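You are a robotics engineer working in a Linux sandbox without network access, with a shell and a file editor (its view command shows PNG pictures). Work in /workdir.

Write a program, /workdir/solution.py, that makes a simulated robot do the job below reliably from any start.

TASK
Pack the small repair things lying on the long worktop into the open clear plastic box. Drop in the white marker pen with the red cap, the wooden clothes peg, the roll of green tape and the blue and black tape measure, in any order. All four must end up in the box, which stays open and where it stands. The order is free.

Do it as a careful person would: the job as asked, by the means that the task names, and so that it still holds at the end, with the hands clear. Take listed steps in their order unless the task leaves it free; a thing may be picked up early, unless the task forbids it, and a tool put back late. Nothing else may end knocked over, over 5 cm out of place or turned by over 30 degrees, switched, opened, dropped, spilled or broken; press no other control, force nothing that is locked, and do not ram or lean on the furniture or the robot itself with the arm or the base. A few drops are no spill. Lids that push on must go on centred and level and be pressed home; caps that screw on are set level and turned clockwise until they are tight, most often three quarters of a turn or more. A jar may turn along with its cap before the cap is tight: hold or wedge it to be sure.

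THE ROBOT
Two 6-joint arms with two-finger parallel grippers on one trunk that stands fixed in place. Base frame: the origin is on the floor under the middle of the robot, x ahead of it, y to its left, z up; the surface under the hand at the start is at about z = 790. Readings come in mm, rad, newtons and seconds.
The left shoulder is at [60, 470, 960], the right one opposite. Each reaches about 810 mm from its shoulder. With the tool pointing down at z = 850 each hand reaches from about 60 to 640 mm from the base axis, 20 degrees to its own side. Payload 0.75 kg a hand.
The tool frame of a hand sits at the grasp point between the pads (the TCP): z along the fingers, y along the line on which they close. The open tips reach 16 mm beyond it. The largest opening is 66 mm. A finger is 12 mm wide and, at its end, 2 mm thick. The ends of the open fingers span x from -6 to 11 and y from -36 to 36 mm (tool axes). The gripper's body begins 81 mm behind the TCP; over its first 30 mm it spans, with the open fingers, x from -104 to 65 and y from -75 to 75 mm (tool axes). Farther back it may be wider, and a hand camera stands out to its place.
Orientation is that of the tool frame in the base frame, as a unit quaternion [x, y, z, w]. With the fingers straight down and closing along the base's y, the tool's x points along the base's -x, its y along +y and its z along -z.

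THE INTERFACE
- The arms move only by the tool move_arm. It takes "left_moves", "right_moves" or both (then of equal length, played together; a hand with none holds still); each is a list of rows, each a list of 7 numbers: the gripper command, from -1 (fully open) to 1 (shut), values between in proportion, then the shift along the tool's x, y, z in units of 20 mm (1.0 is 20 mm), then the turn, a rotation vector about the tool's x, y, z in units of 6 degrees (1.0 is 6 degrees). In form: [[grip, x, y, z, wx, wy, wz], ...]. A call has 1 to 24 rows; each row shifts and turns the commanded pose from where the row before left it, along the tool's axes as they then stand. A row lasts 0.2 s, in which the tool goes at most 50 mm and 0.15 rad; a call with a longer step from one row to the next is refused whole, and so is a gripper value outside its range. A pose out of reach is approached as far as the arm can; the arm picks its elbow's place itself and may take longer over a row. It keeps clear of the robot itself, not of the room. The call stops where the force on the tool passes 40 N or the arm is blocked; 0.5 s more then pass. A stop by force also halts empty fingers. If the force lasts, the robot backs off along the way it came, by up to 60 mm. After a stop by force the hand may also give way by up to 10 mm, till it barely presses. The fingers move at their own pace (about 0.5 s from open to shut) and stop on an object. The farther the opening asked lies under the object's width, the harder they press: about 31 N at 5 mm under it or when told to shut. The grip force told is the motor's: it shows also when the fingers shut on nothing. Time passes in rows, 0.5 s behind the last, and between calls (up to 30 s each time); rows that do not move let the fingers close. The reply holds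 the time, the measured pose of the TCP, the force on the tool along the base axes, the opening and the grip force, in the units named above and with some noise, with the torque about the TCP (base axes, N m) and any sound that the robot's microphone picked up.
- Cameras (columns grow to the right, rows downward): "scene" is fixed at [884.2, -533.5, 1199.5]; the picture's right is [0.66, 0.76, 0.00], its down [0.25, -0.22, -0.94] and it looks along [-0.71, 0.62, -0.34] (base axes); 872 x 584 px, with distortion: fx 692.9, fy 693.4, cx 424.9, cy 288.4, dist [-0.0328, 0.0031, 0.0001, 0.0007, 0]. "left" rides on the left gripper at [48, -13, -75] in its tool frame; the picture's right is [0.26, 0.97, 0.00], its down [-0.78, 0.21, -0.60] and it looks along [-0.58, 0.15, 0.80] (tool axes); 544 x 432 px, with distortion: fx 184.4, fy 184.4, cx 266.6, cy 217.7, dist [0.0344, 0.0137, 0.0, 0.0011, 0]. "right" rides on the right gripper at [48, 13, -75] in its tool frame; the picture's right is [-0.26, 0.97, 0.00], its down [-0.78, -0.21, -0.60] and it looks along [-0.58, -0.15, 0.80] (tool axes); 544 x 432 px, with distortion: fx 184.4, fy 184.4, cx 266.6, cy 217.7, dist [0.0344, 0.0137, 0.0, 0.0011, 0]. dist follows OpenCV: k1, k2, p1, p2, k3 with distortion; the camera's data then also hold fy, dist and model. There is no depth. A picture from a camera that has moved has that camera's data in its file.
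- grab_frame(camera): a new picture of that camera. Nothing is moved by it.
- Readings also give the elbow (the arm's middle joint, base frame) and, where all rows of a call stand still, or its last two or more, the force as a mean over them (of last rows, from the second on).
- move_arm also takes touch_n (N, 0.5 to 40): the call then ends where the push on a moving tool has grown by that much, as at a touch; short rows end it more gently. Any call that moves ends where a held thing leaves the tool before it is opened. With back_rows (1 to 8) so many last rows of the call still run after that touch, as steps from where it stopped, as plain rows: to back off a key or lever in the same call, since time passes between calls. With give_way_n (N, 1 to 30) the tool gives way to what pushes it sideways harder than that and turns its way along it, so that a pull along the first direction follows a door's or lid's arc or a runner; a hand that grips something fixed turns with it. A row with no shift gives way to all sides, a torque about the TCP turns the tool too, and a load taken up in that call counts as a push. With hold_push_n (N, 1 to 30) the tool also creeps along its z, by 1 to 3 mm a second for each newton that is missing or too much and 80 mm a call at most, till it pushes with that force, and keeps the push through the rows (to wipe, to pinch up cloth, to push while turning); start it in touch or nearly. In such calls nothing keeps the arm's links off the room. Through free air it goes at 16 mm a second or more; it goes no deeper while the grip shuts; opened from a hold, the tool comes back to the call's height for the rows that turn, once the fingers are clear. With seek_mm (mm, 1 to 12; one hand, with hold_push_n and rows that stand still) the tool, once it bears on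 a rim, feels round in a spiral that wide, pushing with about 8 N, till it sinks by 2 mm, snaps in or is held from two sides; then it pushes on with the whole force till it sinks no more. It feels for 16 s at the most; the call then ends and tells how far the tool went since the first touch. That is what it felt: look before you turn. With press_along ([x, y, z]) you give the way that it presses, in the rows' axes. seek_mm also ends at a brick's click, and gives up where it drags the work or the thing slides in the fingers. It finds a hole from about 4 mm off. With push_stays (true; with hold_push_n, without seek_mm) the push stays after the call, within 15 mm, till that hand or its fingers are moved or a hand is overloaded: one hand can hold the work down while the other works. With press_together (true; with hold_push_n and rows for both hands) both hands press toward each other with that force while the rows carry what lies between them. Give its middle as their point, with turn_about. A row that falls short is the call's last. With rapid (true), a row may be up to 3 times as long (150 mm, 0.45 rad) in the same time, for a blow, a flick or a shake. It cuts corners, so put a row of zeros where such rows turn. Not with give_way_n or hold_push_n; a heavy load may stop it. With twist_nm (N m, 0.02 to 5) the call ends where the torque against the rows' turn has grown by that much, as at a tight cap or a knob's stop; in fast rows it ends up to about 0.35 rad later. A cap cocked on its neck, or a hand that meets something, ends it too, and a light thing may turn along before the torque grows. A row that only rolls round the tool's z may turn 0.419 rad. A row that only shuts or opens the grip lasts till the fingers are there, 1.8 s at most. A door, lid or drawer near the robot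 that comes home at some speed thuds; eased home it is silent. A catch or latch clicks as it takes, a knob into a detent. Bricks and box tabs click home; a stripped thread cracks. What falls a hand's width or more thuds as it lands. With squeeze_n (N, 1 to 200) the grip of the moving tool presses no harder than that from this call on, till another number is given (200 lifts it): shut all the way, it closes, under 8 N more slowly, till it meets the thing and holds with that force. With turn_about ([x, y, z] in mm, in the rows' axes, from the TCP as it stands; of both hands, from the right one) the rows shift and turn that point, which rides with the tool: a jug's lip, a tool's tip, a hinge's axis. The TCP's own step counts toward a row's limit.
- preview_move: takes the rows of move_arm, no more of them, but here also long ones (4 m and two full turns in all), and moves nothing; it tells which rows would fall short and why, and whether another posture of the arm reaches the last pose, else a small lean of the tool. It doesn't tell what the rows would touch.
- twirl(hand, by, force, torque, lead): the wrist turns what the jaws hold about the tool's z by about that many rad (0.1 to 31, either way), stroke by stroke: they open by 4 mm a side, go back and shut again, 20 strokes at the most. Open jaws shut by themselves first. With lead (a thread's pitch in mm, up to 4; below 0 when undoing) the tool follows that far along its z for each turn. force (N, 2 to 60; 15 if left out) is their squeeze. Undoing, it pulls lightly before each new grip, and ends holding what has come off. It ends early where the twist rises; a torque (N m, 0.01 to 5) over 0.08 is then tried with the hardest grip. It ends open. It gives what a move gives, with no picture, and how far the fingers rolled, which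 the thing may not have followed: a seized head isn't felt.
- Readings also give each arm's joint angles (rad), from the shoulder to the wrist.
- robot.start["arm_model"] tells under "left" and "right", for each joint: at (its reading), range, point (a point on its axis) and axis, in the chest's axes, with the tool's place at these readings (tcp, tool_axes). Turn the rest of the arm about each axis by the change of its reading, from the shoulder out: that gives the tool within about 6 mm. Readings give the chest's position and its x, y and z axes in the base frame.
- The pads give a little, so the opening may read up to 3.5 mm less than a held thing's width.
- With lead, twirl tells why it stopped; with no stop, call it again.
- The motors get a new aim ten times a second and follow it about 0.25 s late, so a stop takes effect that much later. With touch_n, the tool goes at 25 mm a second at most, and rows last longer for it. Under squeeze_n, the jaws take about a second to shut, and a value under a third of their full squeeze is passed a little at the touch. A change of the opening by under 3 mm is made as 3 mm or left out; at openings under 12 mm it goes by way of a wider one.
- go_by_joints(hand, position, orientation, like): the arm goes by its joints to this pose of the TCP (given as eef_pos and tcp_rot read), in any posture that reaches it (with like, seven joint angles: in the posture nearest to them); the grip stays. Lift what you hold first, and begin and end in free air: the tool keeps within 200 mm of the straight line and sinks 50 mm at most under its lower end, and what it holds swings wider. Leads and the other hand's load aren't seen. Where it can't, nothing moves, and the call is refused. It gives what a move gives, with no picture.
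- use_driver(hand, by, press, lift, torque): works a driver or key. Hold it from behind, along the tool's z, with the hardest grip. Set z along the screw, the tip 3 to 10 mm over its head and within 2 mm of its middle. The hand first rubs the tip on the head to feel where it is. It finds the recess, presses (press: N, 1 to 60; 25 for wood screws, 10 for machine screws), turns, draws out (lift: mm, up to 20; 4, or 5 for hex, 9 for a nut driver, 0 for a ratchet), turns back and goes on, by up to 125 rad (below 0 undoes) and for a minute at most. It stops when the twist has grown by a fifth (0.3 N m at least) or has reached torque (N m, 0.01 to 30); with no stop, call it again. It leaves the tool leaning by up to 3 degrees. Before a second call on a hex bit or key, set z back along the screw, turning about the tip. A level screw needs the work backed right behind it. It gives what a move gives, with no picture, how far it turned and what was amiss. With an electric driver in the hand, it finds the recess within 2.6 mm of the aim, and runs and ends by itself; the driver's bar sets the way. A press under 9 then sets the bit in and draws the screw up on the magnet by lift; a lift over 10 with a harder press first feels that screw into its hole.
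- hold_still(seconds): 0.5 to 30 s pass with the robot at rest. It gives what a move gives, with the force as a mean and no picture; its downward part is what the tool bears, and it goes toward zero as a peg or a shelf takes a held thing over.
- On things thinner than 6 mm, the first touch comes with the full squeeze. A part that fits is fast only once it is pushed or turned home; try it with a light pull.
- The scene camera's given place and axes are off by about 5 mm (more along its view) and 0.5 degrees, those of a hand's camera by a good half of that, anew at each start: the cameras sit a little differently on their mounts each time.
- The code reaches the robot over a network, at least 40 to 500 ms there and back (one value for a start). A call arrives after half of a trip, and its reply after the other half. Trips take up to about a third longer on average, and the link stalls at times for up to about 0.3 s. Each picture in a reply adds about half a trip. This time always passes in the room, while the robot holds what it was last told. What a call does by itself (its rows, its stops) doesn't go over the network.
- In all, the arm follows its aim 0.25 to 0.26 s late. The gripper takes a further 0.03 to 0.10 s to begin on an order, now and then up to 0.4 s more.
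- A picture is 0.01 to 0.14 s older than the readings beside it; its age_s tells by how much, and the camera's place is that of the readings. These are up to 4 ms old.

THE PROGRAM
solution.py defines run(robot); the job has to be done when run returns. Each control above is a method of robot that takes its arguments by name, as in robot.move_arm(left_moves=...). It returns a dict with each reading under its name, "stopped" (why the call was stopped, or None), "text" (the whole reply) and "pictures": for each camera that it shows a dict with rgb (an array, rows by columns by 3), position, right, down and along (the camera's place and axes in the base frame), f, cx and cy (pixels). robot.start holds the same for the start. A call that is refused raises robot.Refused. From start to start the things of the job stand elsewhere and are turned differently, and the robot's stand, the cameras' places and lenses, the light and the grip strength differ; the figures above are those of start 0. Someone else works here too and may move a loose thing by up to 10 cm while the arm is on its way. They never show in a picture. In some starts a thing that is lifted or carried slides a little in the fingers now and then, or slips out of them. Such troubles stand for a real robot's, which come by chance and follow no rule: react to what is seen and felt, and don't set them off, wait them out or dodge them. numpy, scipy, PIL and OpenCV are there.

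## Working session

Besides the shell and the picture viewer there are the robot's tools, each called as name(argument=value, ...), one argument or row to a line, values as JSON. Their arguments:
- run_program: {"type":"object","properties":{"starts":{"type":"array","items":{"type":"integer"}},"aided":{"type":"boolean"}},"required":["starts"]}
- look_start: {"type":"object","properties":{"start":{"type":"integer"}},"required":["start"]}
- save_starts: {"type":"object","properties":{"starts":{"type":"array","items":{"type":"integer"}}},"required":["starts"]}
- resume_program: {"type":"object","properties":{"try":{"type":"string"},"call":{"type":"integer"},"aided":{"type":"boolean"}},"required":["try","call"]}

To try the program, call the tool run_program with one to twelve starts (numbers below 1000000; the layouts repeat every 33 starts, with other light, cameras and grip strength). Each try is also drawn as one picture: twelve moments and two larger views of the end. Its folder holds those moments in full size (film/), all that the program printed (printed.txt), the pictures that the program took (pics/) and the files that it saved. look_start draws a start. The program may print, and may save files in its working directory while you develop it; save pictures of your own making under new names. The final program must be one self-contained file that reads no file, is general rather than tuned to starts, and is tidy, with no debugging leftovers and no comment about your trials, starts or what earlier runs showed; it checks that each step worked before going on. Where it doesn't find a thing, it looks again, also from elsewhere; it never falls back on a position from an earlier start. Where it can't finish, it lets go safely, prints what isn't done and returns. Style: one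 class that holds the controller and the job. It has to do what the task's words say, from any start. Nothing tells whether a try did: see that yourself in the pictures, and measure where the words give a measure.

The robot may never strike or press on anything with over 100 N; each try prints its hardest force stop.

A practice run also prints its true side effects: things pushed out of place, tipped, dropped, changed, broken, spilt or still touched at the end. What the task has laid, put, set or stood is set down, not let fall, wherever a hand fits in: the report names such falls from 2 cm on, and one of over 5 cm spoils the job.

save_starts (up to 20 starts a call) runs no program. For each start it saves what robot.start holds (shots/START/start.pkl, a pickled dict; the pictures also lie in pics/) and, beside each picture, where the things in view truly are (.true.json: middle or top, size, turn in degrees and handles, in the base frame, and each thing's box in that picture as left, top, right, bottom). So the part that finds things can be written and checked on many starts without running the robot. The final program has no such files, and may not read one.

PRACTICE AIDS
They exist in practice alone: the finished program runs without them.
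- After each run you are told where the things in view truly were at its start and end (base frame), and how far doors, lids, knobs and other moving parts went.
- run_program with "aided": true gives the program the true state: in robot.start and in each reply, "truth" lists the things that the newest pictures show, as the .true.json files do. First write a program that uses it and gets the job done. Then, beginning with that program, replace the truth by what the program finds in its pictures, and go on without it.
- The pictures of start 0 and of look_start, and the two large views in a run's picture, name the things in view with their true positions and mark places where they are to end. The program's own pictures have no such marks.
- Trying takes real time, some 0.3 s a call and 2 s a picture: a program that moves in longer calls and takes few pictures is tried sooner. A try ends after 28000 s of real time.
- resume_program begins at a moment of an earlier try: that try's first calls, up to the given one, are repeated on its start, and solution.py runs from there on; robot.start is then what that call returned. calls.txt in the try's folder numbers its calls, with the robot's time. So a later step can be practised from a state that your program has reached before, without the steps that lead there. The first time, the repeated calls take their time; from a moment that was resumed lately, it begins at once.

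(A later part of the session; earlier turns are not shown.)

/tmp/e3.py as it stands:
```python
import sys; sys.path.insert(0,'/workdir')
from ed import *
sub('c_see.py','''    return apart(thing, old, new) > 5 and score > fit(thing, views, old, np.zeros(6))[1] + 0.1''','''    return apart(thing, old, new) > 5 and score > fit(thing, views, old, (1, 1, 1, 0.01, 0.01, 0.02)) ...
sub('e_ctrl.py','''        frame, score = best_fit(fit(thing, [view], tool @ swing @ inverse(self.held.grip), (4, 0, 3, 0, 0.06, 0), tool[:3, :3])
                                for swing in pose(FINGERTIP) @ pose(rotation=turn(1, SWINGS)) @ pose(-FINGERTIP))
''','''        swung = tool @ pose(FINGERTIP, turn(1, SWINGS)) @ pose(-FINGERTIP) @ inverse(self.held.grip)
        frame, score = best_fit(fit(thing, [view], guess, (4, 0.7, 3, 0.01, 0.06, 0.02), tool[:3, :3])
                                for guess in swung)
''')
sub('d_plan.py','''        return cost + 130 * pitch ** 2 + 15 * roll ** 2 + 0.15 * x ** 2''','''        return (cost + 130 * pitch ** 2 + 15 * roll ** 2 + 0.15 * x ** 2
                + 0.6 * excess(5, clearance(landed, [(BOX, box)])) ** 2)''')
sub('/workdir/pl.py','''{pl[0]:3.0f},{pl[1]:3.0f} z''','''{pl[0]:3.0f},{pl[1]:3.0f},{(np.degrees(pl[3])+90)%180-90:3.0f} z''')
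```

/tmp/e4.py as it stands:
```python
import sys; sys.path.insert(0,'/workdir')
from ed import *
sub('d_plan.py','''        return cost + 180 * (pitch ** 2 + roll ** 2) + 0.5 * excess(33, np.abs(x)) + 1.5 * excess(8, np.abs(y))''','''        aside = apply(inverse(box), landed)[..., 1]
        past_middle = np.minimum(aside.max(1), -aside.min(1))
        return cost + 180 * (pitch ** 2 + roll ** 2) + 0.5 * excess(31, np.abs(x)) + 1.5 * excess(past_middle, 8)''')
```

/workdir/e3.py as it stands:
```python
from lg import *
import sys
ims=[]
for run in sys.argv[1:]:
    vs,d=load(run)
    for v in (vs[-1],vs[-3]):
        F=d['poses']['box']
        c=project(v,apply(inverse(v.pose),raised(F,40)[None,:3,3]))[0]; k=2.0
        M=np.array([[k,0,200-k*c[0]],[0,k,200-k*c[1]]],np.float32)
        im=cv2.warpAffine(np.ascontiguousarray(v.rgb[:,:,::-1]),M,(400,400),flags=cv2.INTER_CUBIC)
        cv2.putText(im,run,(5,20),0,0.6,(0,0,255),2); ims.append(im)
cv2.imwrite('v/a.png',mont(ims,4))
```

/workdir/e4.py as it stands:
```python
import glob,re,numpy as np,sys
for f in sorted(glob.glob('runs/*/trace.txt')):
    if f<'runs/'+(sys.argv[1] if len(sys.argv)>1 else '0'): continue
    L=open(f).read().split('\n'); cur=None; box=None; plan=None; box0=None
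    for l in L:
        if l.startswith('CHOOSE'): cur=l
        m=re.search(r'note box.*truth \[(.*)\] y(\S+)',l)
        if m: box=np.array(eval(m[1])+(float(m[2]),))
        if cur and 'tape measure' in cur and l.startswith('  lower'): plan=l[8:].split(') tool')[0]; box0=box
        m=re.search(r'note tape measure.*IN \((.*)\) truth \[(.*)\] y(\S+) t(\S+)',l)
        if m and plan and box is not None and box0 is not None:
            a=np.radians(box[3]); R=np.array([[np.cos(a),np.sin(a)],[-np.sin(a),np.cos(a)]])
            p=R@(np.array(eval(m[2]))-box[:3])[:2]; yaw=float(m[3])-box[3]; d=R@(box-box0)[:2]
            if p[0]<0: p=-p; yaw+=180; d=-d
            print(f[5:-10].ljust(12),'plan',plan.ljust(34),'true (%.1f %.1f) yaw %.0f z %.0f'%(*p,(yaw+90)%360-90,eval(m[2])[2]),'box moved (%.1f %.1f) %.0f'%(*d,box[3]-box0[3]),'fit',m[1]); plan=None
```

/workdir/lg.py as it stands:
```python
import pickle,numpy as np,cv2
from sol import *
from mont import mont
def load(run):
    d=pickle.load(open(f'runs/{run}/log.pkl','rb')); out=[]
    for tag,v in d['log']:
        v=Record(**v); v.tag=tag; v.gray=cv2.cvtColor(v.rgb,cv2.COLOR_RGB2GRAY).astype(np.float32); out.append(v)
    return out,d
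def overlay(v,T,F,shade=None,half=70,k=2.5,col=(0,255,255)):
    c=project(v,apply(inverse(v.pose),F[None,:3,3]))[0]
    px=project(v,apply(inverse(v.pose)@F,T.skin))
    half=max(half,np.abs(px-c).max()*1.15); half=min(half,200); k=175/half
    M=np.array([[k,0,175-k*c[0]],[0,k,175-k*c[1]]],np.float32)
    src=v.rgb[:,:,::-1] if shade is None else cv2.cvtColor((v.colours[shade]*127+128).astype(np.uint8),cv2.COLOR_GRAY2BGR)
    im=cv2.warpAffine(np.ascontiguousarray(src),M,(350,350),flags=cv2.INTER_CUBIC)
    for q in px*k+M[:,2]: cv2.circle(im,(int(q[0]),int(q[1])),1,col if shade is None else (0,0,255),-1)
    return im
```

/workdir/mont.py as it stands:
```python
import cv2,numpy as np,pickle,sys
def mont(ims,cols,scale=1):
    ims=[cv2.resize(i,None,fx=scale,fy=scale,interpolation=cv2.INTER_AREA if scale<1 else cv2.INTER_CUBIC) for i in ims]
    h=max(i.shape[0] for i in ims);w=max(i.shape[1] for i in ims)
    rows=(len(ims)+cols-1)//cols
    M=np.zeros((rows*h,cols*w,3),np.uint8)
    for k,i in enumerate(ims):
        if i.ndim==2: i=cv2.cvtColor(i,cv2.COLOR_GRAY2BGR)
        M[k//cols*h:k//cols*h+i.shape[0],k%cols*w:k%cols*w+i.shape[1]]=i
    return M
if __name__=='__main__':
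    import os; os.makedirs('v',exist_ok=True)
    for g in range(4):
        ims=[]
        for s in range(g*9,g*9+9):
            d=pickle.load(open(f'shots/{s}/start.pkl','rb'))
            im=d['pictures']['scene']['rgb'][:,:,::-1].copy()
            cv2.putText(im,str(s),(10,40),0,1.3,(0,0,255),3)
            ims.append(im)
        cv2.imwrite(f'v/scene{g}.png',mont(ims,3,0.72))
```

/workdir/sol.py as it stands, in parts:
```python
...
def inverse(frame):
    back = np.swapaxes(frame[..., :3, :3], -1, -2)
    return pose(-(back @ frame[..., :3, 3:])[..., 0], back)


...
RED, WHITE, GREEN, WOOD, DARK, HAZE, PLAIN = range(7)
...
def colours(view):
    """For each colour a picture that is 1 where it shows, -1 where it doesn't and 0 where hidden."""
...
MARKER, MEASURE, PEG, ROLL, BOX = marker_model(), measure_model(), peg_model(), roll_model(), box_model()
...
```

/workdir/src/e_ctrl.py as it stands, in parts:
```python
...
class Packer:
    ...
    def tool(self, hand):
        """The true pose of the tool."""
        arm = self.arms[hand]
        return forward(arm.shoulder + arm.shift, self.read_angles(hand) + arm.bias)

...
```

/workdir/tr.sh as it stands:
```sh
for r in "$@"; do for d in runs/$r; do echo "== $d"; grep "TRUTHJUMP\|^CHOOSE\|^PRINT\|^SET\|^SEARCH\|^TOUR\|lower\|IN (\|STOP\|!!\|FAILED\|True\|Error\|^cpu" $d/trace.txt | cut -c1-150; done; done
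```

run_program(
  starts=[66,68,70,72,75,78,81,94],
  aided=true,
)

```text
start 66: the program ran to its end; ended at 380 s after 253 calls; force stops 0; side effects: none; picture: runs/020_start66/film.png
truly, at the start (base frame, mm): marker pen middle [385.0, 296.0, 799.0], turned 156.0 degrees; food box middle [499.0, 17.0, 820.0], turned 5.0 degrees; clothes peg middle [473.0, 126.0, 795.0], turned 45.0 degrees; insulating tape middle [409.0, -220.0, 799.0], turned 147.0 degrees; tape measure middle [362.0, -58.0, 823.0], turned 29.0 degrees; teaspoon middle [575.0, -280.0, 797.0], turned -85.0 degrees; tumbler middle [650.0, 20.0, 836.0], turned -90.0 degrees; mug middle [670.0, -220.0, 837.0], turned -130.0 degrees; tumbler middle [700.0, -80.0, 836.0], turned -90.0 degrees
truly, at the end (base frame, mm): marker pen middle [493.0, 37.0, 845.0], turned -168.0 degrees; food box middle [498.0, 17.0, 820.0], turned 5.0 degrees; clothes peg middle [457.0, 7.0, 819.0], turned -40.0 degrees; insulating tape middle [461.0, 15.0, 803.0], turned 5.0 degrees; tape measure middle [530.0, 17.0, 827.0], turned 8.0 degrees; bottle brush middle [595.0, 350.0, 822.0], turned -86.0 degrees; teaspoon middle [575.0, -280.0, 797.0], turned -85.0 degrees; measuring jug middle [635.0, -495.0, 862.0], turned -90.0 degrees
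truly, parts that move: top drawer slides from 0 (shut) to 400 (open) mm: 0 at the start, 0 to 0 on the way, 0 at the end; kitchen scale tare button slides from 0 (shut) to 2 (open) mm: -0 at the start, -0 to -0 on the way, -0 at the end; filter cupboard door turns from 0 (shut) to 88 (open) degrees: 0 at the start, 0 to 0 on the way, 0 at the end
All four things are in the box.

start 68: the program ran to its end; ended at 459 s after 292 calls; force stops 0; side effects: none; picture: runs/020_start68/film.png
truly, at the start (base frame, mm): marker pen middle [326.0, 208.0, 799.0], turned -164.0 degrees; food box middle [451.0, 74.0, 820.0], turned 94.0 degrees; clothes peg middle [525.0, 118.0, 795.0], turned -86.0 degrees; insulating tape middle [308.0, -217.0, 799.0], turned -7.0 degrees; tape measure middle [251.0, -29.0, 823.0], turned -146.0 degrees; teaspoon middle [525.0, -230.0, 797.0], turned -85.0 degrees; mug middle [620.0, -170.0, 837.0], turned -130.0 degrees; tumbler middle [650.0, -30.0, 836.0], turned -90.0 degrees; tumbler middle [600.0, 70.0, 836.0], turned -90.0 degrees; mug middle [660.0, -300.0, 837.0], turned -160.0 degrees; measuring jug middle [585.0, -445.0, 862.0], turned -90.0 degrees; milk jug middle [720.0, -125.0, 840.0], turned -100.0 degrees; bottle brush middle [545.0, 400.0, 822.0], turned -86.0 degrees
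truly, at the end (base frame, mm): marker pen middle [466.0, 71.0, 841.0], turned 85.0 degrees; food box middle [449.0, 75.0, 820.0], turned 95.0 degrees; clothes peg middle [448.0, 41.0, 818.0], turned -47.0 degrees; insulating tape middle [450.0, 37.0, 803.0], turned 63.0 degrees; tape measure middle [443.0, 107.0, 827.0], turned 85.0 degrees; measuring jug middle [585.0, -445.0, 862.0], turned -90.0 degrees; bottle brush middle [545.0, 400.0, 822.0], turned -86.0 degrees; teaspoon middle [525.0, -230.0, 797.0], turned -85.0 degrees; flask cup middle [600.0, -620.0, 1022.0], turned -90.0 degrees; vacuum flask middle [600.0, -620.0, 916.0], turned -90.0 degrees; mug middle [660.0, -300.0, 837.0], turned -160.0 degrees; adjustable spanner middle [630.0, 270.0, 798.0], turned -78.0 degrees
truly, parts that move: top drawer slides from 0 (shut) to 400 (open) mm: 0 at the start, 0 to 0 on the way, 0 at the end; kettle lid turns from 0 (shut) to 82 (open) degrees: -0 at the start, -0 to -0 on the way, -0 at the end; kettle switch turns from 0 (shut) to 14 (open) degrees: 0 at the start, 0 to 0 on the way, 0 at the end; kitchen scale tare button slides from 0 (shut) to 2 (open) mm: -0 at the start, -0 to -0 on the way, -0 at the end
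All four things are in the box.

start 70: the program ran to its end; ended at 416 s after 284 calls; force stops 0; side effects: none; picture: runs/020_start70/film.png
truly, at the start (base frame, mm): marker pen middle [318.0, 189.0, 799.0], turned -123.0 degrees; food box middle [495.0, -31.0, 820.0], turned -28.0 degrees; clothes peg middle [473.0, 163.0, 795.0], turned -19.0 degrees; insulating tape middle [389.0, -292.0, 799.0], turned 139.0 degrees; tape measure middle [326.0, 16.0, 823.0], turned -134.0 degrees; teaspoon middle [575.0, -280.0, 797.0], turned -85.0 degrees; mug middle [670.0, -220.0, 837.0], turned -130.0 degrees
truly, at the end (base frame, mm): marker pen middle [511.0, -17.0, 827.0], turned 147.0 degrees; food box middle [494.0, -31.0, 820.0], turned -28.0 degrees; clothes peg middle [520.0, -47.0, 818.0], turned 19.0 degrees; insulating tape middle [526.0, -51.0, 803.0], turned -119.0 degrees; tape measure middle [466.0, -19.0, 827.0], turned 147.0 degrees; teaspoon middle [575.0, -280.0, 797.0], turned -85.0 degrees; bottle brush middle [595.0, 350.0, 822.0], turned -86.0 degrees; measuring jug middle [635.0, -495.0, 862.0], turned -90.0 degrees
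truly, parts that move: top drawer slides from 0 (shut) to 400 (open) mm: 0 at the start, 0 to 0 on the way, 0 at the end; kitchen scale tare button slides from 0 (shut) to 2 (open) mm: -0 at the start, -0 to -0 on the way, -0 at the end; filter cupboard door turns from 0 (shut) to 88 (open) degrees: 0 at the start, 0 to 0 on the way, 0 at the end
All four things are in the box.

start 72: the program ran to its end; ended at 482 s after 285 calls; force stops 0; side effects: none; picture: runs/020_start72/film.png
truly, at the start (base frame, mm): marker pen middle [321.0, 150.0, 799.0], turned 19.0 degrees; food box middle [496.0, -63.0, 820.0], turned 152.0 degrees; clothes peg middle [417.0, 259.0, 795.0], turned -24.0 degrees; insulating tape middle [497.0, -225.0, 799.0], turned 174.0 degrees; tape measure middle [332.0, -6.0, 823.0], turned -77.0 degrees; tumbler middle [650.0, -30.0, 836.0], turned -90.0 degrees; teaspoon middle [575.0, -330.0, 797.0], turned -85.0 degrees; bottle brush middle [595.0, 300.0, 822.0], turned -86.0 degrees; mug middle [670.0, -270.0, 837.0], turned -130.0 degrees; tumbler middle [700.0, -130.0, 836.0], turned -90.0 degrees; adjustable spanner middle [680.0, 170.0, 798.0], turned -78.0 degrees
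truly, at the end (base frame, mm): marker pen middle [510.0, -52.0, 825.0], turned -33.0 degrees; food box middle [496.0, -63.0, 820.0], turned 152.0 degrees; clothes peg middle [524.0, -80.0, 818.0], turned 22.0 degrees; insulating tape middle [528.0, -82.0, 803.0], turned -159.0 degrees; tape measure middle [467.0, -52.0, 827.0], turned -33.0 degrees; teaspoon middle [575.0, -330.0, 797.0], turned -85.0 degrees; bottle brush middle [595.0, 300.0, 822.0], turned -86.0 degrees; measuring jug middle [635.0, -545.0, 862.0], turned -90.0 degrees
truly, parts that move: top drawer slides from 0 (shut) to 400 (open) mm: 0 at the start, 0 to 0 on the way, 0 at the end; kitchen scale tare button slides from 0 (shut) to 2 (open) mm: -0 at the start, -0 to -0 on the way, -0 at the end; middle drawer slides from 0 (shut) to 400 (open) mm: 0 at the start, 0 to 0 on the way, 0 at the end
All four things are in the box.

start 75: the program ran to its end; ended at 412 s after 243 calls; force stops 0; side effects: none; picture: runs/020_start75/film.png
truly, at the start (base frame, mm): marker pen middle [406.0, 175.0, 799.0], turned -65.0 degrees; food box middle [459.0, -16.0, 820.0], turned -164.0 degrees; clothes peg middle [487.0, 236.0, 795.0], turned 42.0 degrees; insulating tape middle [443.0, -262.0, 799.0], turned -134.0 degrees; tape measure middle [314.0, -28.0, 823.0], turned -99.0 degrees; teaspoon middle [575.0, -280.0, 797.0], turned -85.0 degrees; mug middle [670.0, -220.0, 837.0], turned -130.0 degrees; tumbler middle [650.0, 20.0, 836.0], turned -90.0 degrees; tumbler middle [700.0, -80.0, 836.0], turned -90.0 degrees
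truly, at the end (base frame, mm): marker pen middle [460.0, -34.0, 839.0], turned 10.0 degrees; food box middle [460.0, -15.0, 820.0], turned -164.0 degrees; clothes peg middle [421.0, -22.0, 818.0], turned -117.0 degrees; insulating tape middle [424.0, -22.0, 803.0], turned 63.0 degrees; tape measure middle [489.0, -3.0, 827.0], turned -170.0 degrees; bottle brush middle [595.0, 350.0, 822.0], turned -86.0 degrees; teaspoon middle [575.0, -280.0, 797.0], turned -85.0 degrees; measuring jug middle [635.0, -495.0, 862.0], turned -90.0 degrees
truly, parts that move: top drawer slides from 0 (shut) to 400 (open) mm: 0 at the start, 0 to 0 on the way, 0 at the end; kitchen scale tare button slides from 0 (shut) to 2 (open) mm: -0 at the start, -0 to -0 on the way, -0 at the end; filter cupboard door turns from 0 (shut) to 88 (open) degrees: 0 at the start, 0 to 0 on the way, 0 at the end; middle drawer slides from 0 (shut) to 400 (open) mm: 0 at the start, 0 to 0 on the way, 0 at the end
All four things are in the box.

start 78: the program ran to its end; ended at 408 s after 238 calls; force stops 0; side effects: none; picture: runs/020_start78/film.png
truly, at the start (base frame, mm): marker pen middle [363.0, 120.0, 799.0], turned 56.0 degrees; food box middle [396.0, -49.0, 820.0], turned 86.0 degrees; clothes peg middle [466.0, 80.0, 795.0], turned 142.0 degrees; insulating tape middle [286.0, -356.0, 799.0], turned -77.0 degrees; tape measure middle [306.0, -66.0, 823.0], turned -106.0 degrees; tumbler middle [600.0, -30.0, 836.0], turned -90.0 degrees; adjustable spanner middle [630.0, 170.0, 798.0], turned -78.0 degrees; bottle brush middle [545.0, 300.0, 822.0], turned -86.0 degrees; tumbler middle [650.0, -130.0, 836.0], turned -90.0 degrees; teaspoon middle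 [525.0, -330.0, 797.0], turned -85.0 degrees
truly, at the end (base frame, mm): marker pen middle [407.0, -57.0, 822.0], turned -104.0 degrees; food box middle [396.0, -49.0, 820.0], turned 86.0 degrees; clothes peg middle [385.0, -83.0, 818.0], turned 126.0 degrees; insulating tape middle [391.0, -87.0, 803.0], turned -114.0 degrees; tape measure middle [393.0, -17.0, 827.0], turned -104.0 degrees; teaspoon middle [525.0, -330.0, 797.0], turned -85.0 degrees; bottle brush middle [545.0, 300.0, 822.0], turned -86.0 degrees; measuring jug middle [585.0, -545.0, 862.0], turned -90.0 degrees; mug middle [620.0, -270.0, 837.0], turned -130.0 degrees; mug middle [660.0, -400.0, 837.0], turned -160.0 degrees
truly, parts that move: top drawer slides from 0 (shut) to 400 (open) mm: 0 at the start, 0 to 0 on the way, 0 at the end; kettle lid turns from 0 (shut) to 82 (open) degrees: -0 at the start, -0 to -0 on the way, -0 at the end; filter cupboard door turns from 0 (shut) to 88 (open) degrees: 0 at the start, 0 to 0 on the way, 0 at the end; kitchen scale tare button slides from 0 (shut) to 2 (open) mm: -0 at the start, -0 to -0 on the way, -0 at the end
All four things are in the box.

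start 81: the program ran to its end; ended at 598 s after 343 calls; force stops 0; side effects: none; picture: runs/020_start81/film.png
truly, at the start (base frame, mm): marker pen middle [307.0, 236.0, 799.0], turned 94.0 degrees; food box middle [466.0, 82.0, 820.0], turned -106.0 degrees; clothes peg middle [437.0, 312.0, 795.0], turned 154.0 degrees; insulating tape middle [491.0, -256.0, 799.0], turned -37.0 degrees; tape measure middle [362.0, -91.0, 823.0], turned -136.0 degrees; teaspoon middle [575.0, -280.0, 797.0], turned -85.0 degrees; tumbler middle [650.0, 20.0, 836.0], turned -90.0 degrees; mug middle [670.0, -220.0, 837.0], turned -130.0 degrees; bottle brush middle [595.0, 350.0, 822.0], turned -86.0 degrees; tumbler middle [700.0, -80.0, 836.0], turned -90.0 degrees
truly, at the end (base frame, mm): marker pen middle [475.0, 75.0, 837.0], turned -118.0 degrees; food box middle [465.0, 83.0, 820.0], turned -107.0 degrees; clothes peg middle [454.0, 49.0, 818.0], turned 114.0 degrees; insulating tape middle [453.0, 46.0, 803.0], turned 3.0 degrees; tape measure middle [470.0, 114.0, 827.0], turned -118.0 degrees; teaspoon middle [575.0, -280.0, 797.0], turned -85.0 degrees; bottle brush middle [595.0, 350.0, 822.0], turned -86.0 degrees; measuring jug middle [635.0, -495.0, 862.0], turned -90.0 degrees
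truly, parts that move: top drawer slides from 0 (shut) to 400 (open) mm: 0 at the start, 0 to 0 on the way, 0 at the end; kitchen scale tare button slides from 0 (shut) to 2 (open) mm: -0 at the start, -0 to -0 on the way, -0 at the end; filter cupboard door turns from 0 (shut) to 88 (open) degrees: 0 at the start, 0 to 0 on the way, 0 at the end
All four things are in the box.

start 94: the program ran to its end; ended at 471 s after 291 calls; force stops 0; side effects: none; picture: runs/020_start94/film.png
truly, at the start (base frame, mm): marker pen middle [476.0, 271.0, 799.0], turned -139.0 degrees; food box middle [433.0, -102.0, 820.0], turned 173.0 degrees; clothes peg middle [475.0, 159.0, 795.0], turned 68.0 degrees; insulating tape middle [523.0, -237.0, 799.0], turned -49.0 degrees; tape measure middle [347.0, 81.0, 823.0], turned -63.0 degrees; teaspoon middle [625.0, -280.0, 797.0], turned -85.0 degrees; tumbler middle [700.0, 20.0, 836.0], turned -90.0 degrees; mug middle [720.0, -220.0, 837.0], turned -130.0 degrees
truly, at the end (base frame, mm): marker pen middle [444.0, -84.0, 840.0], turned 169.0 degrees; food box middle [428.0, -102.0, 820.0], turned 175.0 degrees; clothes peg middle [467.0, -110.0, 818.0], turned 39.0 degrees; insulating tape middle [466.0, -106.0, 803.0], turned -33.0 degrees; tape measure middle [398.0, -103.0, 827.0], turned -15.0 degrees; teaspoon middle [625.0, -280.0, 797.0], turned -85.0 degrees; bottle brush middle [645.0, 350.0, 822.0], turned -86.0 degrees; measuring jug middle [685.0, -495.0, 862.0], turned -90.0 degrees
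truly, parts that move: top drawer slides from 0 (shut) to 400 (open) mm: 0 at the start, 0 to 0 on the way, 0 at the end; kitchen scale tare button slides from 0 (shut) to 2 (open) mm: -0 at the start, -0 to -0 on the way, -0 at the end; filter cupboard door turns from 0 (shut) to 88 (open) degrees: 0 at the start, 0 to 0 on the way, 0 at the end
All four things are in the box.
```

```bash
cd /workdir; python e4.py 020 | cut -c1-170; for d in runs/020*; do echo == $d; grep -A40 "^CHOOSE marker" $d/trace.txt | grep "lower\|TRUTHJUMP\|move\b.*err\|IN (" | grep -v chopstick | sed -n '/lower/,$p' | cut -c1-150 | grep -v "roll of\|peg"; done; python e3.py 020_start{66,68,70,72,75,78,81,94}
```

```text
020_start66  plan (31.1 -6.0 50.4 y-175 p6 r-3       true (31.9 -2.8) yaw 3 z 827 box moved (1.0 -0.1) 0 fit 34.7 -2.4 36.5 y-177 p0 r0
020_start68  plan (32.7 6.0 45.7 y174 p1 r2          true (32.4 3.2) yaw -10 z 827 box moved (2.1 0.8) 1 fit 33.2 1.4 36.5 y172 p0 r0
020_start70  plan (34.9 4.5 46.0 y-6 p2 r-2          true (29.9 1.2) yaw -5 z 827 box moved (-0.0 -0.0) 0 fit 28.6 1.6 36.5 y-5 p0 r0
020_start72  plan (33.3 6.0 46.3 y175 p-0 r5         true (29.9 3.4) yaw 176 z 827 box moved (0.0 0.0) 0 fit 28.1 3.0 36.5 y176 p0 r0
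020_start75  plan (33.2 3.1 46.0 y176 p1 r-1         true (32.1 3.3) yaw 174 z 827 box moved (2.2 0.4) 1 fit 33.5 2.8 36.5 y174 p0 r0
020_start78  plan (32.3 6.0 45.4 y172 p-0 r0         true (31.7 5.2) yaw 170 z 827 box moved (0.0 0.0) 0 fit 31.2 4.6 36.5 y171 p0 r0
020_start81  plan (32.4 6.0 46.0 y174 p1 r2          true (32.4 3.6) yaw 169 z 827 box moved (0.7 1.2) 0 fit 32.7 2.7 36.5 y170 p0 r0
020_start94  plan (33.5 5.3 46.0 y172 p-2 r-0        true (29.8 3.1) yaw 170 z 827 box moved (4.9 1.5) 1 fit 27.8 4.3 36.5 y171 p0 r0
== runs/020_start66
  lower (-2.2 17.0 66.8 y-176 p17 r3) tool (485.0 31.2 864.6 y-170 p23 r-177) cost 38
  [225 335s] move l [485.  31. 895.] err [ 1.8 -1.3 -0.5] F [ 5. -5.  5.] w 15.7 lag [-3  9  6] way [-1  1  1] play [ 2 22  7]
  [228 338s] move l [485.  31. 879.] err [ 0.5 -2.2  2.3] F [ 2. -1.  5.] w 15.7 lag [-2  9  5] way [-1  1  1] play [ 2 22  7]
  [230 339s] move l [485.  31. 879.] err [-1.1  0.3 -2.5] F [-8. 11.  1.] w 15.7 lag [-1  8 -3] way [-1  1  1] play [ 2 22  7]
  [233 342s] move l [485.  31. 865.] err [ 0.5 -1.4  3.4] F [-7. 10.  3.] w 15.7 lag [0 8 8] way [-1  1  1] play [ 2 22  7]
  [236 346s] move l [478.  30. 898.] err [-0.8  0.3  1.8] F [ 1.  1. -6.] w 23.7 lag [ -1 -33  -5] way [-1 -1 -1] play [ 2 21  7]
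  note tape measure (530.8 15.4 826.5 y-172 p0 r0) score 0.25 IN (34.7 -2.9 36.5 y-178 p0 r0) truth [530.0, 17.0, 827.0] y8.0 t1
  note marker pen (491.3 34.6 846.5 y-167 p11 r0) score 0.03 IN (-2.9 19.9 56.5 y-172 p11 r0) truth [493.0, 37.0, 845.0] y-168.0 t34
== runs/020_start68
  lower (-6.0 -17.2 67.6 y-7 p-12 r-10) tool (466.2 61.8 867.0 y86 p-3 r170) cost 31
  [266 415s] move l [466.  62. 892.] err [ 0.5 -0.9  1.2] F [ 1. -2.  4.] w 15.7 lag [4 7 6] way [1 1 1] play [ 2 20  5]
  [269 417s] move l [466.  62. 881.] err [ 0.7 -0.1 -0.1] F [ 3. -6.  6.] w 15.7 lag [ 3  4 12] way [1 1 1] play [ 2 20  5]
  [272 420s] move l [466.  62. 867.] err [-0.1  1.1 -0.9] F [ 5. -6.  5.] w 15.7 lag [3 7 2] way [1 1 1] play [ 2 20  5]
  [275 424s] move l [463.  62. 898.] err [-1.   1.4 -2. ] F [ 3. -2. -7.] w 23.5 lag [  0 -33 -12] way [-1 -1 -1] play [ 2 20  6]
  note tape measure (445.9 106.8 826.5 y-94 p0 r0) score 0.09 IN (32.8 2.6 36.5 y172 p0 r0) truth [443.0, 107.0, 827.0] y85.0 t0
== runs/020_start70
  lower (-7.6 -20.1 65.0 y-5 p26 r2) tool (513.8 -18.1 868.2 y146 p34 r-178) cost 48
  [261 376s] move l [514. -18. 882.] err [ 0.9 -0.6  0.6] F [-4.  4.  4.] w 15.5 lag [ 3 -1 12] way [1 1 1] play [ 3 16 10]
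  [264 378s] move l [514. -18. 868.] err [ 0.9 -0.1  2.3] F [ 3. -5.  5.] w 15.5 lag [ 1  0 18] way [1 1 1] play [ 3 16 10]
  [267 382s] move l [506. -10. 896.] err [-1.   1.7 -7.9] F [ 18. -20.  -4.] w 23.7 lag [ -3 -42  15] way [-1 -1  1] play [ 3 19 10]
  note tape measure (469.0 -18.3 826.5 y144 p0 r0) score 0.50 IN (28.9 3.0 36.5 y-6 p0 r0) truth [466.0, -19.0, 827.0] y147.0 t0
  note marker pen (512.5 -16.3 829.1 y146 p20 r0) score 0.08 IN (-8.0 -20.1 39.1 y-4 p20 r0) truth [511.0, -17.0, 827.0] y147.0 t31
== runs/020_start72
  lower (-8.5 -18.8 65.3 y174 p-24 r-5) tool (510.8 -50.8 866.8 y146 p34 r-175) cost 38
  [260 436s] move l [511. -51. 881.] err [-1.3  0.3 -3.2] F [ 3. -3.  4.] w 15.6 lag [-1 -1 14] way [-1  1  1] play [ 2 15  6]
  [262 438s] move l [511. -51. 881.] err [-1.1 -0.1 -3. ] F [-11.  15.  -1.] w 15.6 lag [ 2 -1 -7] way [ 1  1 -1] play [ 2 15  6]
  [265 441s] move l [511. -51. 867.] err [-0.5 -0.9  6.7] F [ 4. -5.  5.] w 15.6 lag [ 2 10  3] way [1 1 1] play [ 2 15  5]
  [268 445s] move l [501. -43. 898.] err [-0.9 -1.  -0.4] F [ 20. -24.  -3.] w 23.7 lag [  0 -37  15] way [-1 -1  1] play [ 2 17  5]
  note tape measure (465.1 -52.0 826.5 y-34 p0 r0) score 0.28 IN (27.9 3.5 36.5 y175 p0 r0) truth [467.0, -52.0, 827.0] y-33.0 t1
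== runs/020_start75
  lower (-5.5 -16.9 67.2 y-6 p-12 r-16) tool (441.9 -28.0 862.0 y-171 p13 r-164) cost 29
  [217 364s] move l [442. -28. 888.] err [-0.8 -1.1 -1.9] F [ 4. -7.  6.] w 15.6 lag [ 5  8 -3] way [1 1 1] play [ 2 20  8]
  [220 367s] move l [442. -28. 876.] err [-1.1 -0.5  2. ] F [ 3. -3.  5.] w 15.6 lag [ 4 10  1] way [1 1 1] play [ 2 20  8]
  [223 370s] move l [442. -28. 862.] err [ 1.  -2.   0.6] F [ 2. -4.  5.] w 15.6 lag [ 2  4 10] way [1 1 1] play [ 2 20  8]
  [226 374s] move l [436. -25. 892.] err [-0.1  0.7 -2.2] F [ 15. -18.  -4.] w 23.5 lag [ -2 -38   8] way [-1 -1  1] play [ 2 20  8]
  note tape measure (485.9 1.4 826.5 y-168 p0 r0) score 0.53 IN (33.9 3.2 36.5 y176 p0 r0) truth [489.0, -3.0, 827.0] y-170.0 t1
  note marker pen (455.2 -29.4 838.8 y9 p-7 r0) score 0.05 IN (-4.0 -18.2 48.8 y-7 p-7 r0) truth [460.0, -34.0, 839.0] y10.0 t19
== runs/020_start78
  lower (-9.2 -16.1 56.0 y171 p-24 r14) tool (404.4 -68.3 858.6 y77 p25 r166) cost 22
  [213 361s] move l [404. -68. 873.] err [-0.7  0.3 -1.4] F [-5.  7.  2.] w 15.6 lag [-5 15 -5] way [-1  1  1] play [ 2 19  6]
  [216 364s] move l [404. -68. 859.] err [-0.1 -1.2 -0.2] F [-0.  0.  5.] w 15.6 lag [-3 10  5] way [-1  1  1] play [ 2 19  6]
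  [219 368s] move l [401. -60. 886.] err [ 2.  -3.1  1.7] F [ 15. -23.  -4.] w 23.4 lag [ -1 -37  14] way [ 1 -1  1] play [ 2 22  6]
  [222 372s] move l [403. -61. 896.] err [-0.1  1.2 -1.3] F [-1.  0. -8.] w 66.0 lag [ -1 -40   7] way [ 1 -1 -1] play [ 2 22  5]
  note tape measure (390.2 -21.9 826.5 y-104 p0 r0) score 0.37 IN (31.1 4.6 36.5 y170 p0 r0) truth [393.0, -17.0, 827.0] y-104.0 t1
  note marker pen (403.4 -60.2 823.8 y-103 p-17 r0) score 0.06 IN (-6.2 -11.3 33.8 y172 p-17 r0) truth [407.0, -57.0, 822.0] y-104.0 t29
== runs/020_start81
  lower (-6.1 -14.5 66.1 y169 p12 r10) tool (470.3 70.1 865.7 y-118 p12 r-170) cost 27
  [317 546s] move l [470.  70. 891.] err [ 0.7 -0.   2. ] F [ 19. -23.  -0.] w 15.8 lag [  1 -44  21] way [-1 -1  1] play [ 3 21  6]
  [320 549s] move l [470.  70. 880.] err [-0.2 -0.5  1.8] F [ 4. -5.  5.] w 15.8 lag [ 2 -3 29] way [-1  1  1] play [ 3 21  6]
  [323 552s] move l [470.  70. 866.] err [-0.3  0.5  0. ] F [ 3. -4.  6.] w 15.8 lag [ 3  5 13] way [-1  1  1] play [ 3 21  6]
  [326 557s] move l [464.  69. 894.] err [ 0.4  0.4 -3.4] F [-1.  3. -8.] w 23.8 lag [  0 -50  16] way [-1 -1 -1] play [ 3 24  4]
  note tape measure (468.3 114.3 826.5 y-117 p0 r0) score 0.08 IN (32.6 3.2 36.5 y170 p0 r0) truth [470.0, 114.0, 827.0] y-118.0 t1
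  note marker pen (473.6 73.2 838.5 y-121 p5 r0) score 0.06 IN (-5.1 -14.1 48.5 y167 p5 r0) truth [475.0, 75.0, 837.0] y-118.0 t17
== runs/020_start94
  lower (-9.3 -18.7 64.2 y-7 p26 r22) tool (446.5 -83.6 870.3 y168 p27 r-157) cost 40
  [266 425s] move l [447. -84. 884.] err [0.7 0.4 3.4] F [ 0. -3.  5.] w 15.6 lag [4 5 9] way [1 1 1] play [ 2 20  6]
  [268 427s] move l [447. -84. 884.] err [1.5 0.2 0.6] F [ 0. -2.  5.] w 15.6 lag [ 3  4 13] way [1 1 1] play [ 2 20  6]
  [271 430s] move l [447. -84. 870.] err [1.2 0.1 2.4] F [ 1. -2.  5.] w 15.6 lag [ 1  3 20] way [1 1 1] play [ 2 20  6]
  [274 434s] move l [441. -74. 899.] err [ 0.1  0.2 -4.4] F [ 14. -21.  -4.] w 23.7 lag [  1 -41  14] way [ 1 -1  1] play [ 2 21  6]
  note tape measure (380.4 -67.1 823.0 y-4 p0 r0) score 0.57 IN (44.8 -29.3 33.0 y-179 p0 r0) truth [398.0, -103.0, 827.0] y-15.0 t1
  note marker pen (437.7 -84.5 842.8 y168 p16 r0) score 0.03 IN (-14.0 -18.1 52.8 y-6 p16 r0) truth [444.0, -84.0, 840.0] y169.0 t26
```

View /workdir/v/a.png

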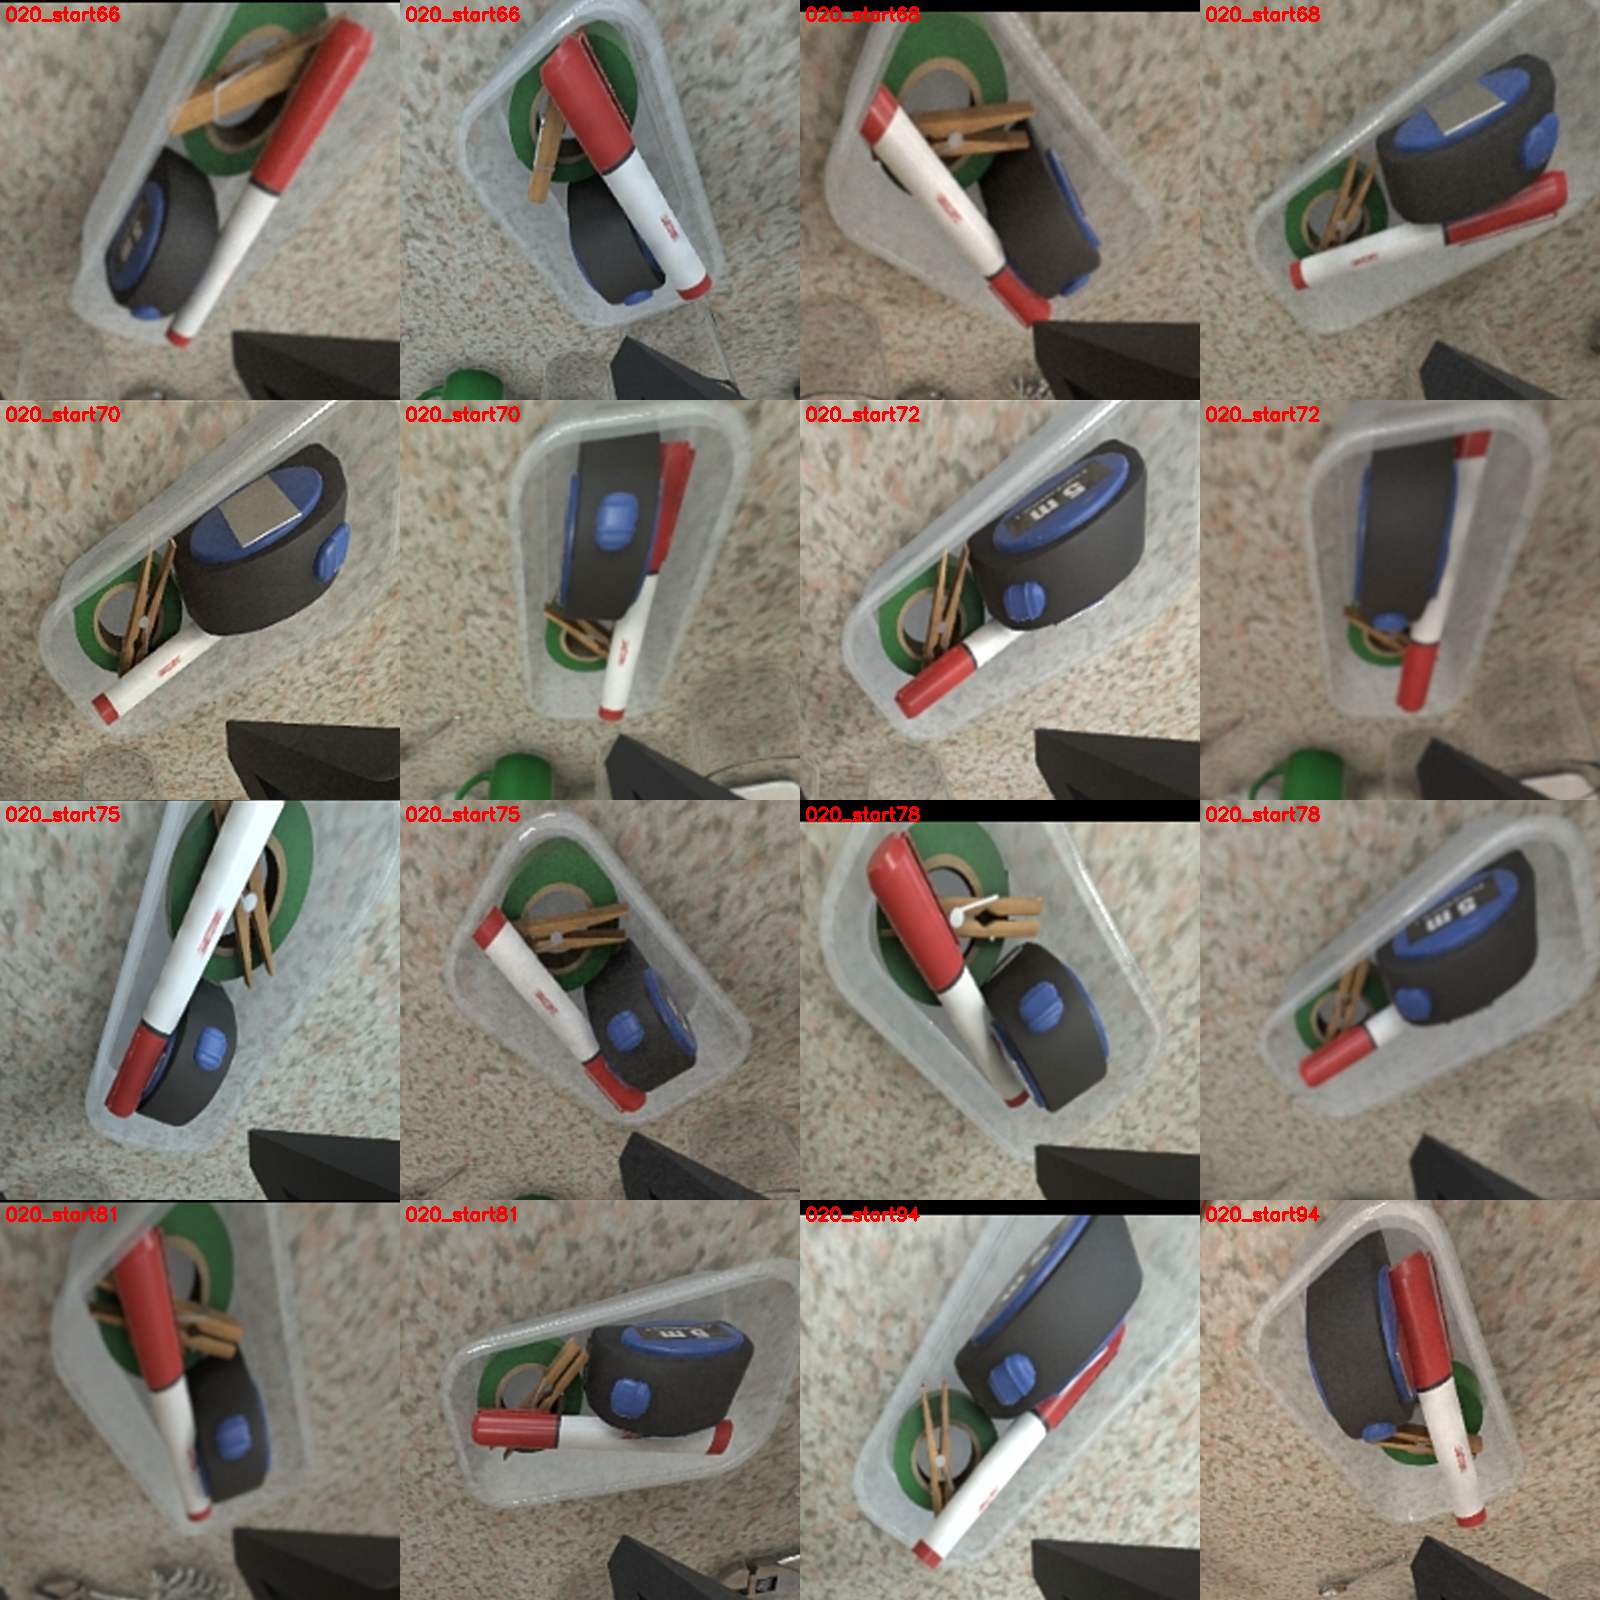

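```bash
cd /workdir; for d in runs/020*; do echo == $d; awk '/^INSPECT_BOX/{f=1} /^CHOOSE|^TOUR/{f=0} f' $d/trace.txt | grep "resting\|settled" | grep -v "resting box" | awk '/resting/{if ($NF>0.25) print} /settled/{if ($2=="roll"||$2=="tape") printf "%s %s>%s%s; ", substr($2,1,1), ($2=="roll"?$5:$4), ($2=="roll"?$7:$6), ($NF=="square"?"":"!")}'; echo; done;  sh tr.sh "020*" | grep -v "chopstick\|IN (\|lower\|^cpu" | cut -c1-120
```

```text
== runs/020_start66
r 0.77>0.75; r 0.78>0.75; t 0.69>0.68;   resting tape measure (549.8 -10.2 823.0 y9 p0 r0) 0.48
r 0.59>0.57; t 0.68>0.67;   resting tape measure (528.2 -12.6 823.0 y-172 p0 r0) 0.39
r 0.36>0.35; t 0.58>0.57; 
== runs/020_start68
r 0.78>0.76; r 0.76>0.74; t 0.66>0.64; r 0.54>0.53; t 0.63>0.61; r 0.34>0.32; t 0.65>0.62; 
== runs/020_start70
r 0.86>0.84; r 0.69>0.68; t 0.66>0.65; r 0.51>0.51; t 0.66>0.64;   resting tape measure (486.0 15.9 823.0 y167 p0 r0) 0.59
r 0.37>0.37; t 0.65>0.62;   resting tape measure (487.4 10.2 823.0 y146 p0 r0) 0.50

== runs/020_start72
r 0.84>0.84; r 0.65>0.64; t 0.59>0.58; r 0.48>0.48; t 0.60>0.59; r 0.31>0.30; t 0.60>0.59;   resting tape measure (508.5 -33.9 823.0 y-97 p0 r0) 0.28

== runs/020_start75
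r 0.86>0.83; r 0.86>0.84; t 0.73>0.73;   resting tape measure (463.6 -45.3 823.0 y-122 p0 r0) 0.33
r 0.68>0.67; t 0.73>0.73; r 0.49>0.47; t 0.66>0.65;   resting tape measure (513.8 -32.5 823.0 y-11 p0 r0) 0.53

== runs/020_start78
r 0.83>0.82; r 0.77>0.77; t 0.72>0.70; r 0.60>0.60; t 0.71>0.69;   resting clothes peg (374.5 124.3 795.0 y-122 p0 r0) 0.33
r 0.33>0.32; t 0.70>0.68;   resting tape measure (418.4 2.7 823.0 y171 p0 r0) 0.37

== runs/020_start81
r 0.77>0.76; r 0.74>0.72; t 0.70>0.69; r 0.54>0.53; t 0.67>0.67; r 0.30>0.29; t 0.67>0.66; 
== runs/020_start94
r 0.85>0.84; r 0.74>0.74; t 0.63>0.62;   resting tape measure (443.2 -74.7 823.0 y-176 p0 r0) 0.53
r 0.51>0.51; t 0.61>0.59;   resting tape measure (455.2 -75.4 823.0 y-170 p0 r0) 0.41
r 0.29>0.29; t 0.57>0.55;   resting tape measure (380.4 -67.1 823.0 y-4 p0 r0) 0.57

== runs/020_start66
CHOOSE roll of tape (3.6 -23.7 14.4 y18 p-8 r-179) cost 29 gap 38 right 
CHOOSE tape measure (11.1 -0.1 20.9 y-179 p-28 r179) cost 25 gap 57 right 
CHOOSE clothes peg (-3.9 -0.1 15.1 y-8 p15 r-180) cost 3 gap 34 left 
   TRUTHJUMP [153] clothes peg [473.0, 126.0, 795.0] -> [435.0, 147.0, 795.0]
   TRUTHJUMP [154] clothes peg [435.0, 147.0, 795.0] -> [396.0, 169.0, 795.0]
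CHOOSE clothes peg (4.1 0.0 15.0 y179 p14 r-180) cost 3 gap 34 left 
CHOOSE marker pen (4.1 0.1 10.6 y-0 p6 r180) cost 39 gap 41 left 
PRINT All four things are in the box.
== runs/020_start68
CHOOSE roll of tape (-13.4 -19.5 12.6 y-28 p2 r180) cost 21 gap 37 right RELAY
SET_DOWN [68 103s]
SEARCH [84 124s]
CHOOSE roll of tape (19.9 -12.8 13.5 y63 p5 r-180) cost 2 gap 37 left 
CHOOSE tape measure (2.9 -0.0 16.1 y180 p2 r180) cost 3 gap 57 left 
   TRUTHJUMP [177] food box [450.0, 73.0, 820.0] -> [449.0, 75.0, 820.0]
CHOOSE clothes peg (0.9 0.9 15.7 y-179 p15 r-177) cost 16 gap 23 left 
CHOOSE marker pen (-5.6 -0.1 10.8 y1 p9 r-180) cost 33 gap 41 left 
PRINT All four things are in the box.
== runs/020_start70
CHOOSE roll of tape (-22.7 6.5 15.8 y-103 p14 r-180) cost 8 gap 38 right 
CHOOSE tape measure (3.7 -0.2 19.9 y-0 p25 r-179) cost 12 gap 57 left 
CHOOSE clothes peg (7.8 -0.2 14.1 y179 p6 r179) cost 25 gap 34 left RELAY
SET_DOWN [163 239s]
SEARCH [179 259s]
CHOOSE clothes peg (4.9 -0.3 15.4 y-173 p17 r179) cost 5 gap 34 right 
CHOOSE marker pen (-8.3 -0.3 11.6 y-7 p9 r-178) cost 51 gap 40 left 
PRINT All four things are in the box.
== runs/020_start72
CHOOSE roll of tape (19.6 -13.1 14.8 y61 p11 r-180) cost 3 gap 37 right 
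CHOOSE tape measure (-6.1 0.0 17.3 y-0 p-9 r-180) cost 4 gap 57 right 
CHOOSE clothes peg (7.8 -0.2 14.1 y179 p6 r179) cost 23 gap 34 left RELAY
SET_DOWN [162 270s]
SEARCH [178 295s]
CHOOSE clothes peg (-4.5 0.3 15.3 y7 p14 r179) cost 4 gap 34 right 
CHOOSE marker pen (7.5 0.1 10.7 y-180 p10 r-180) cost 40 gap 40 left 
PRINT All four things are in the box.
== runs/020_start75
CHOOSE roll of tape (5.4 23.3 13.3 y175 p-3 r-180) cost 6 gap 38 right 
CHOOSE tape measure (3.7 -0.1 16.3 y0 p24 r-180) cost 12 gap 57 right 
CHOOSE clothes peg (8.2 0.0 14.7 y172 p9 r-179) cost 4 gap 34 left 
CHOOSE marker pen (-10.3 0.0 9.6 y-177 p1 r179) cost 33 gap 45 left 
PRINT All four things are in the box.
== runs/020_start78
CHOOSE roll of tape (-19.2 13.9 12.9 y-119 p1 r180) cost 1 gap 38 right 
CHOOSE tape measure (0.2 -0.3 21.2 y0 p9 r-179) cost 4 gap 52 right 
CHOOSE clothes peg (-3.1 0.3 15.6 y0 p21 r179) cost 7 gap 34 left 
  has_moved clothes peg True apart 20.8 score 0.93 old 0.72
CHOOSE marker pen (9.4 0.2 9.9 y-180 p1 r-179) cost 25 gap 40 left 
PRINT All four things are in the box.
== runs/020_start81
CHOOSE roll of tape (-19.6 13.3 12.6 y-117 p2 r180) cost 21 gap 37 right RELAY
   TRUTHJUMP [58] insulating tape [491.0, -256.0, 799.0] -> [492.0, -189.0, 799.0]
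CHOOSE roll of tape (-14.9 18.4 12.6 y-134 p2 r180) cost 21 gap 37 right RELAY
SET_DOWN [77 133s]
SEARCH [93 158s]
CHOOSE roll of tape (19.3 -13.7 13.0 y61 p4 r-180) cost 1 gap 37 left 
CHOOSE tape measure (-3.5 0.0 14.0 y0 p-0 r180) cost 23 gap 57 right RELAY
SET_DOWN [171 296s]
SEARCH [187 318s]
CHOOSE tape measure (2.4 0.0 15.6 y-180 p5 r180) cost 3 gap 57 left 
CHOOSE clothes peg (7.1 -0.1 14.2 y-180 p7 r180) cost 0 gap 34 left 
CHOOSE marker pen (1.1 0.3 9.7 y-1 p-0 r179) cost 29 gap 40 left 
PRINT All four things are in the box.
== runs/020_start94
CHOOSE roll of tape (-1.5 -23.7 13.0 y3 p1 r-180) cost 1 gap 37 right 
CHOOSE tape measure (9.3 -0.5 19.5 y179 p-21 r178) cost 8 gap 57 right 
   TRUTHJUMP [125] food box [433.0, -102.0, 820.0] -> [429.0, -103.0, 820.0]
CHOOSE clothes peg (-9.0 -0.5 14.0 y-2 p2 r-178) cost 24 gap 34 left RELAY
SET_DOWN [162 264s]
SEARCH [180 289s]
CHOOSE clothes peg (-4.1 0.2 14.4 y1 p6 r179) cost 3 gap 34 right 
CHOOSE marker pen (-18.7 -0.1 9.4 y-1 p1 r-179) cost 43 gap 40 left 
PRINT All four things are in the box.
```

```bash
cd /workdir; grep -B3 -A3 "peg True" runs/020_start78/trace.txt | cut -c1-190; cat > e5.py <<'E'
from lg import *
import sys,glob
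ims=[]
for r in sorted(glob.glob('runs/020*')):
    vs,d=load(r[5:])
    ks=[k for k,v in enumerate(vs) if getattr(v,'held',None) and v.held[0]=='clothes peg'][:1]
    for k in ks:
        v=vs[k]; v.colours=colours(v); F=v.tool@inverse(v.held[1])
        ims+=[overlay(v,PEG,F),overlay(v,PEG,F,WOOD)]
cv2.imwrite('v/a.png',mont(ims,4))
E
python e5.py
```

```text
  [152 258s] move l [466.  72. 811.] err [-0.9  1.  -1.5] F [ 1. -2.  8.] w 33.9 lag [ 1 16  0] way [1 1 1] play [ 3 18  5]
  [155 262s] move l [465.  73. 899.] err [-0.8  2.9 -3.5] F [ 11. -11.  -4.] w 11.1 lag [ -1 -26  -6] way [ 1 -1 -1] play [ 3 20  4]
  look #37 l  [-0.   0.2 -0.1] z 895.5
  has_moved clothes peg True apart 20.8 score 0.93 old 0.72
  hold score 0.72 in tool [ 9.6  1.7 20.7] d [3.  1.7 8.2] [-1. 13. -2.] room (464.3 78.7 872.8 y144 p-14 r-1) truth [465.0, 84.0, 882.0] y142.0 t1
PUT_IN [156 262s]
  look #38 l  [ 5.5 -1.   0.6] z 907.8
```

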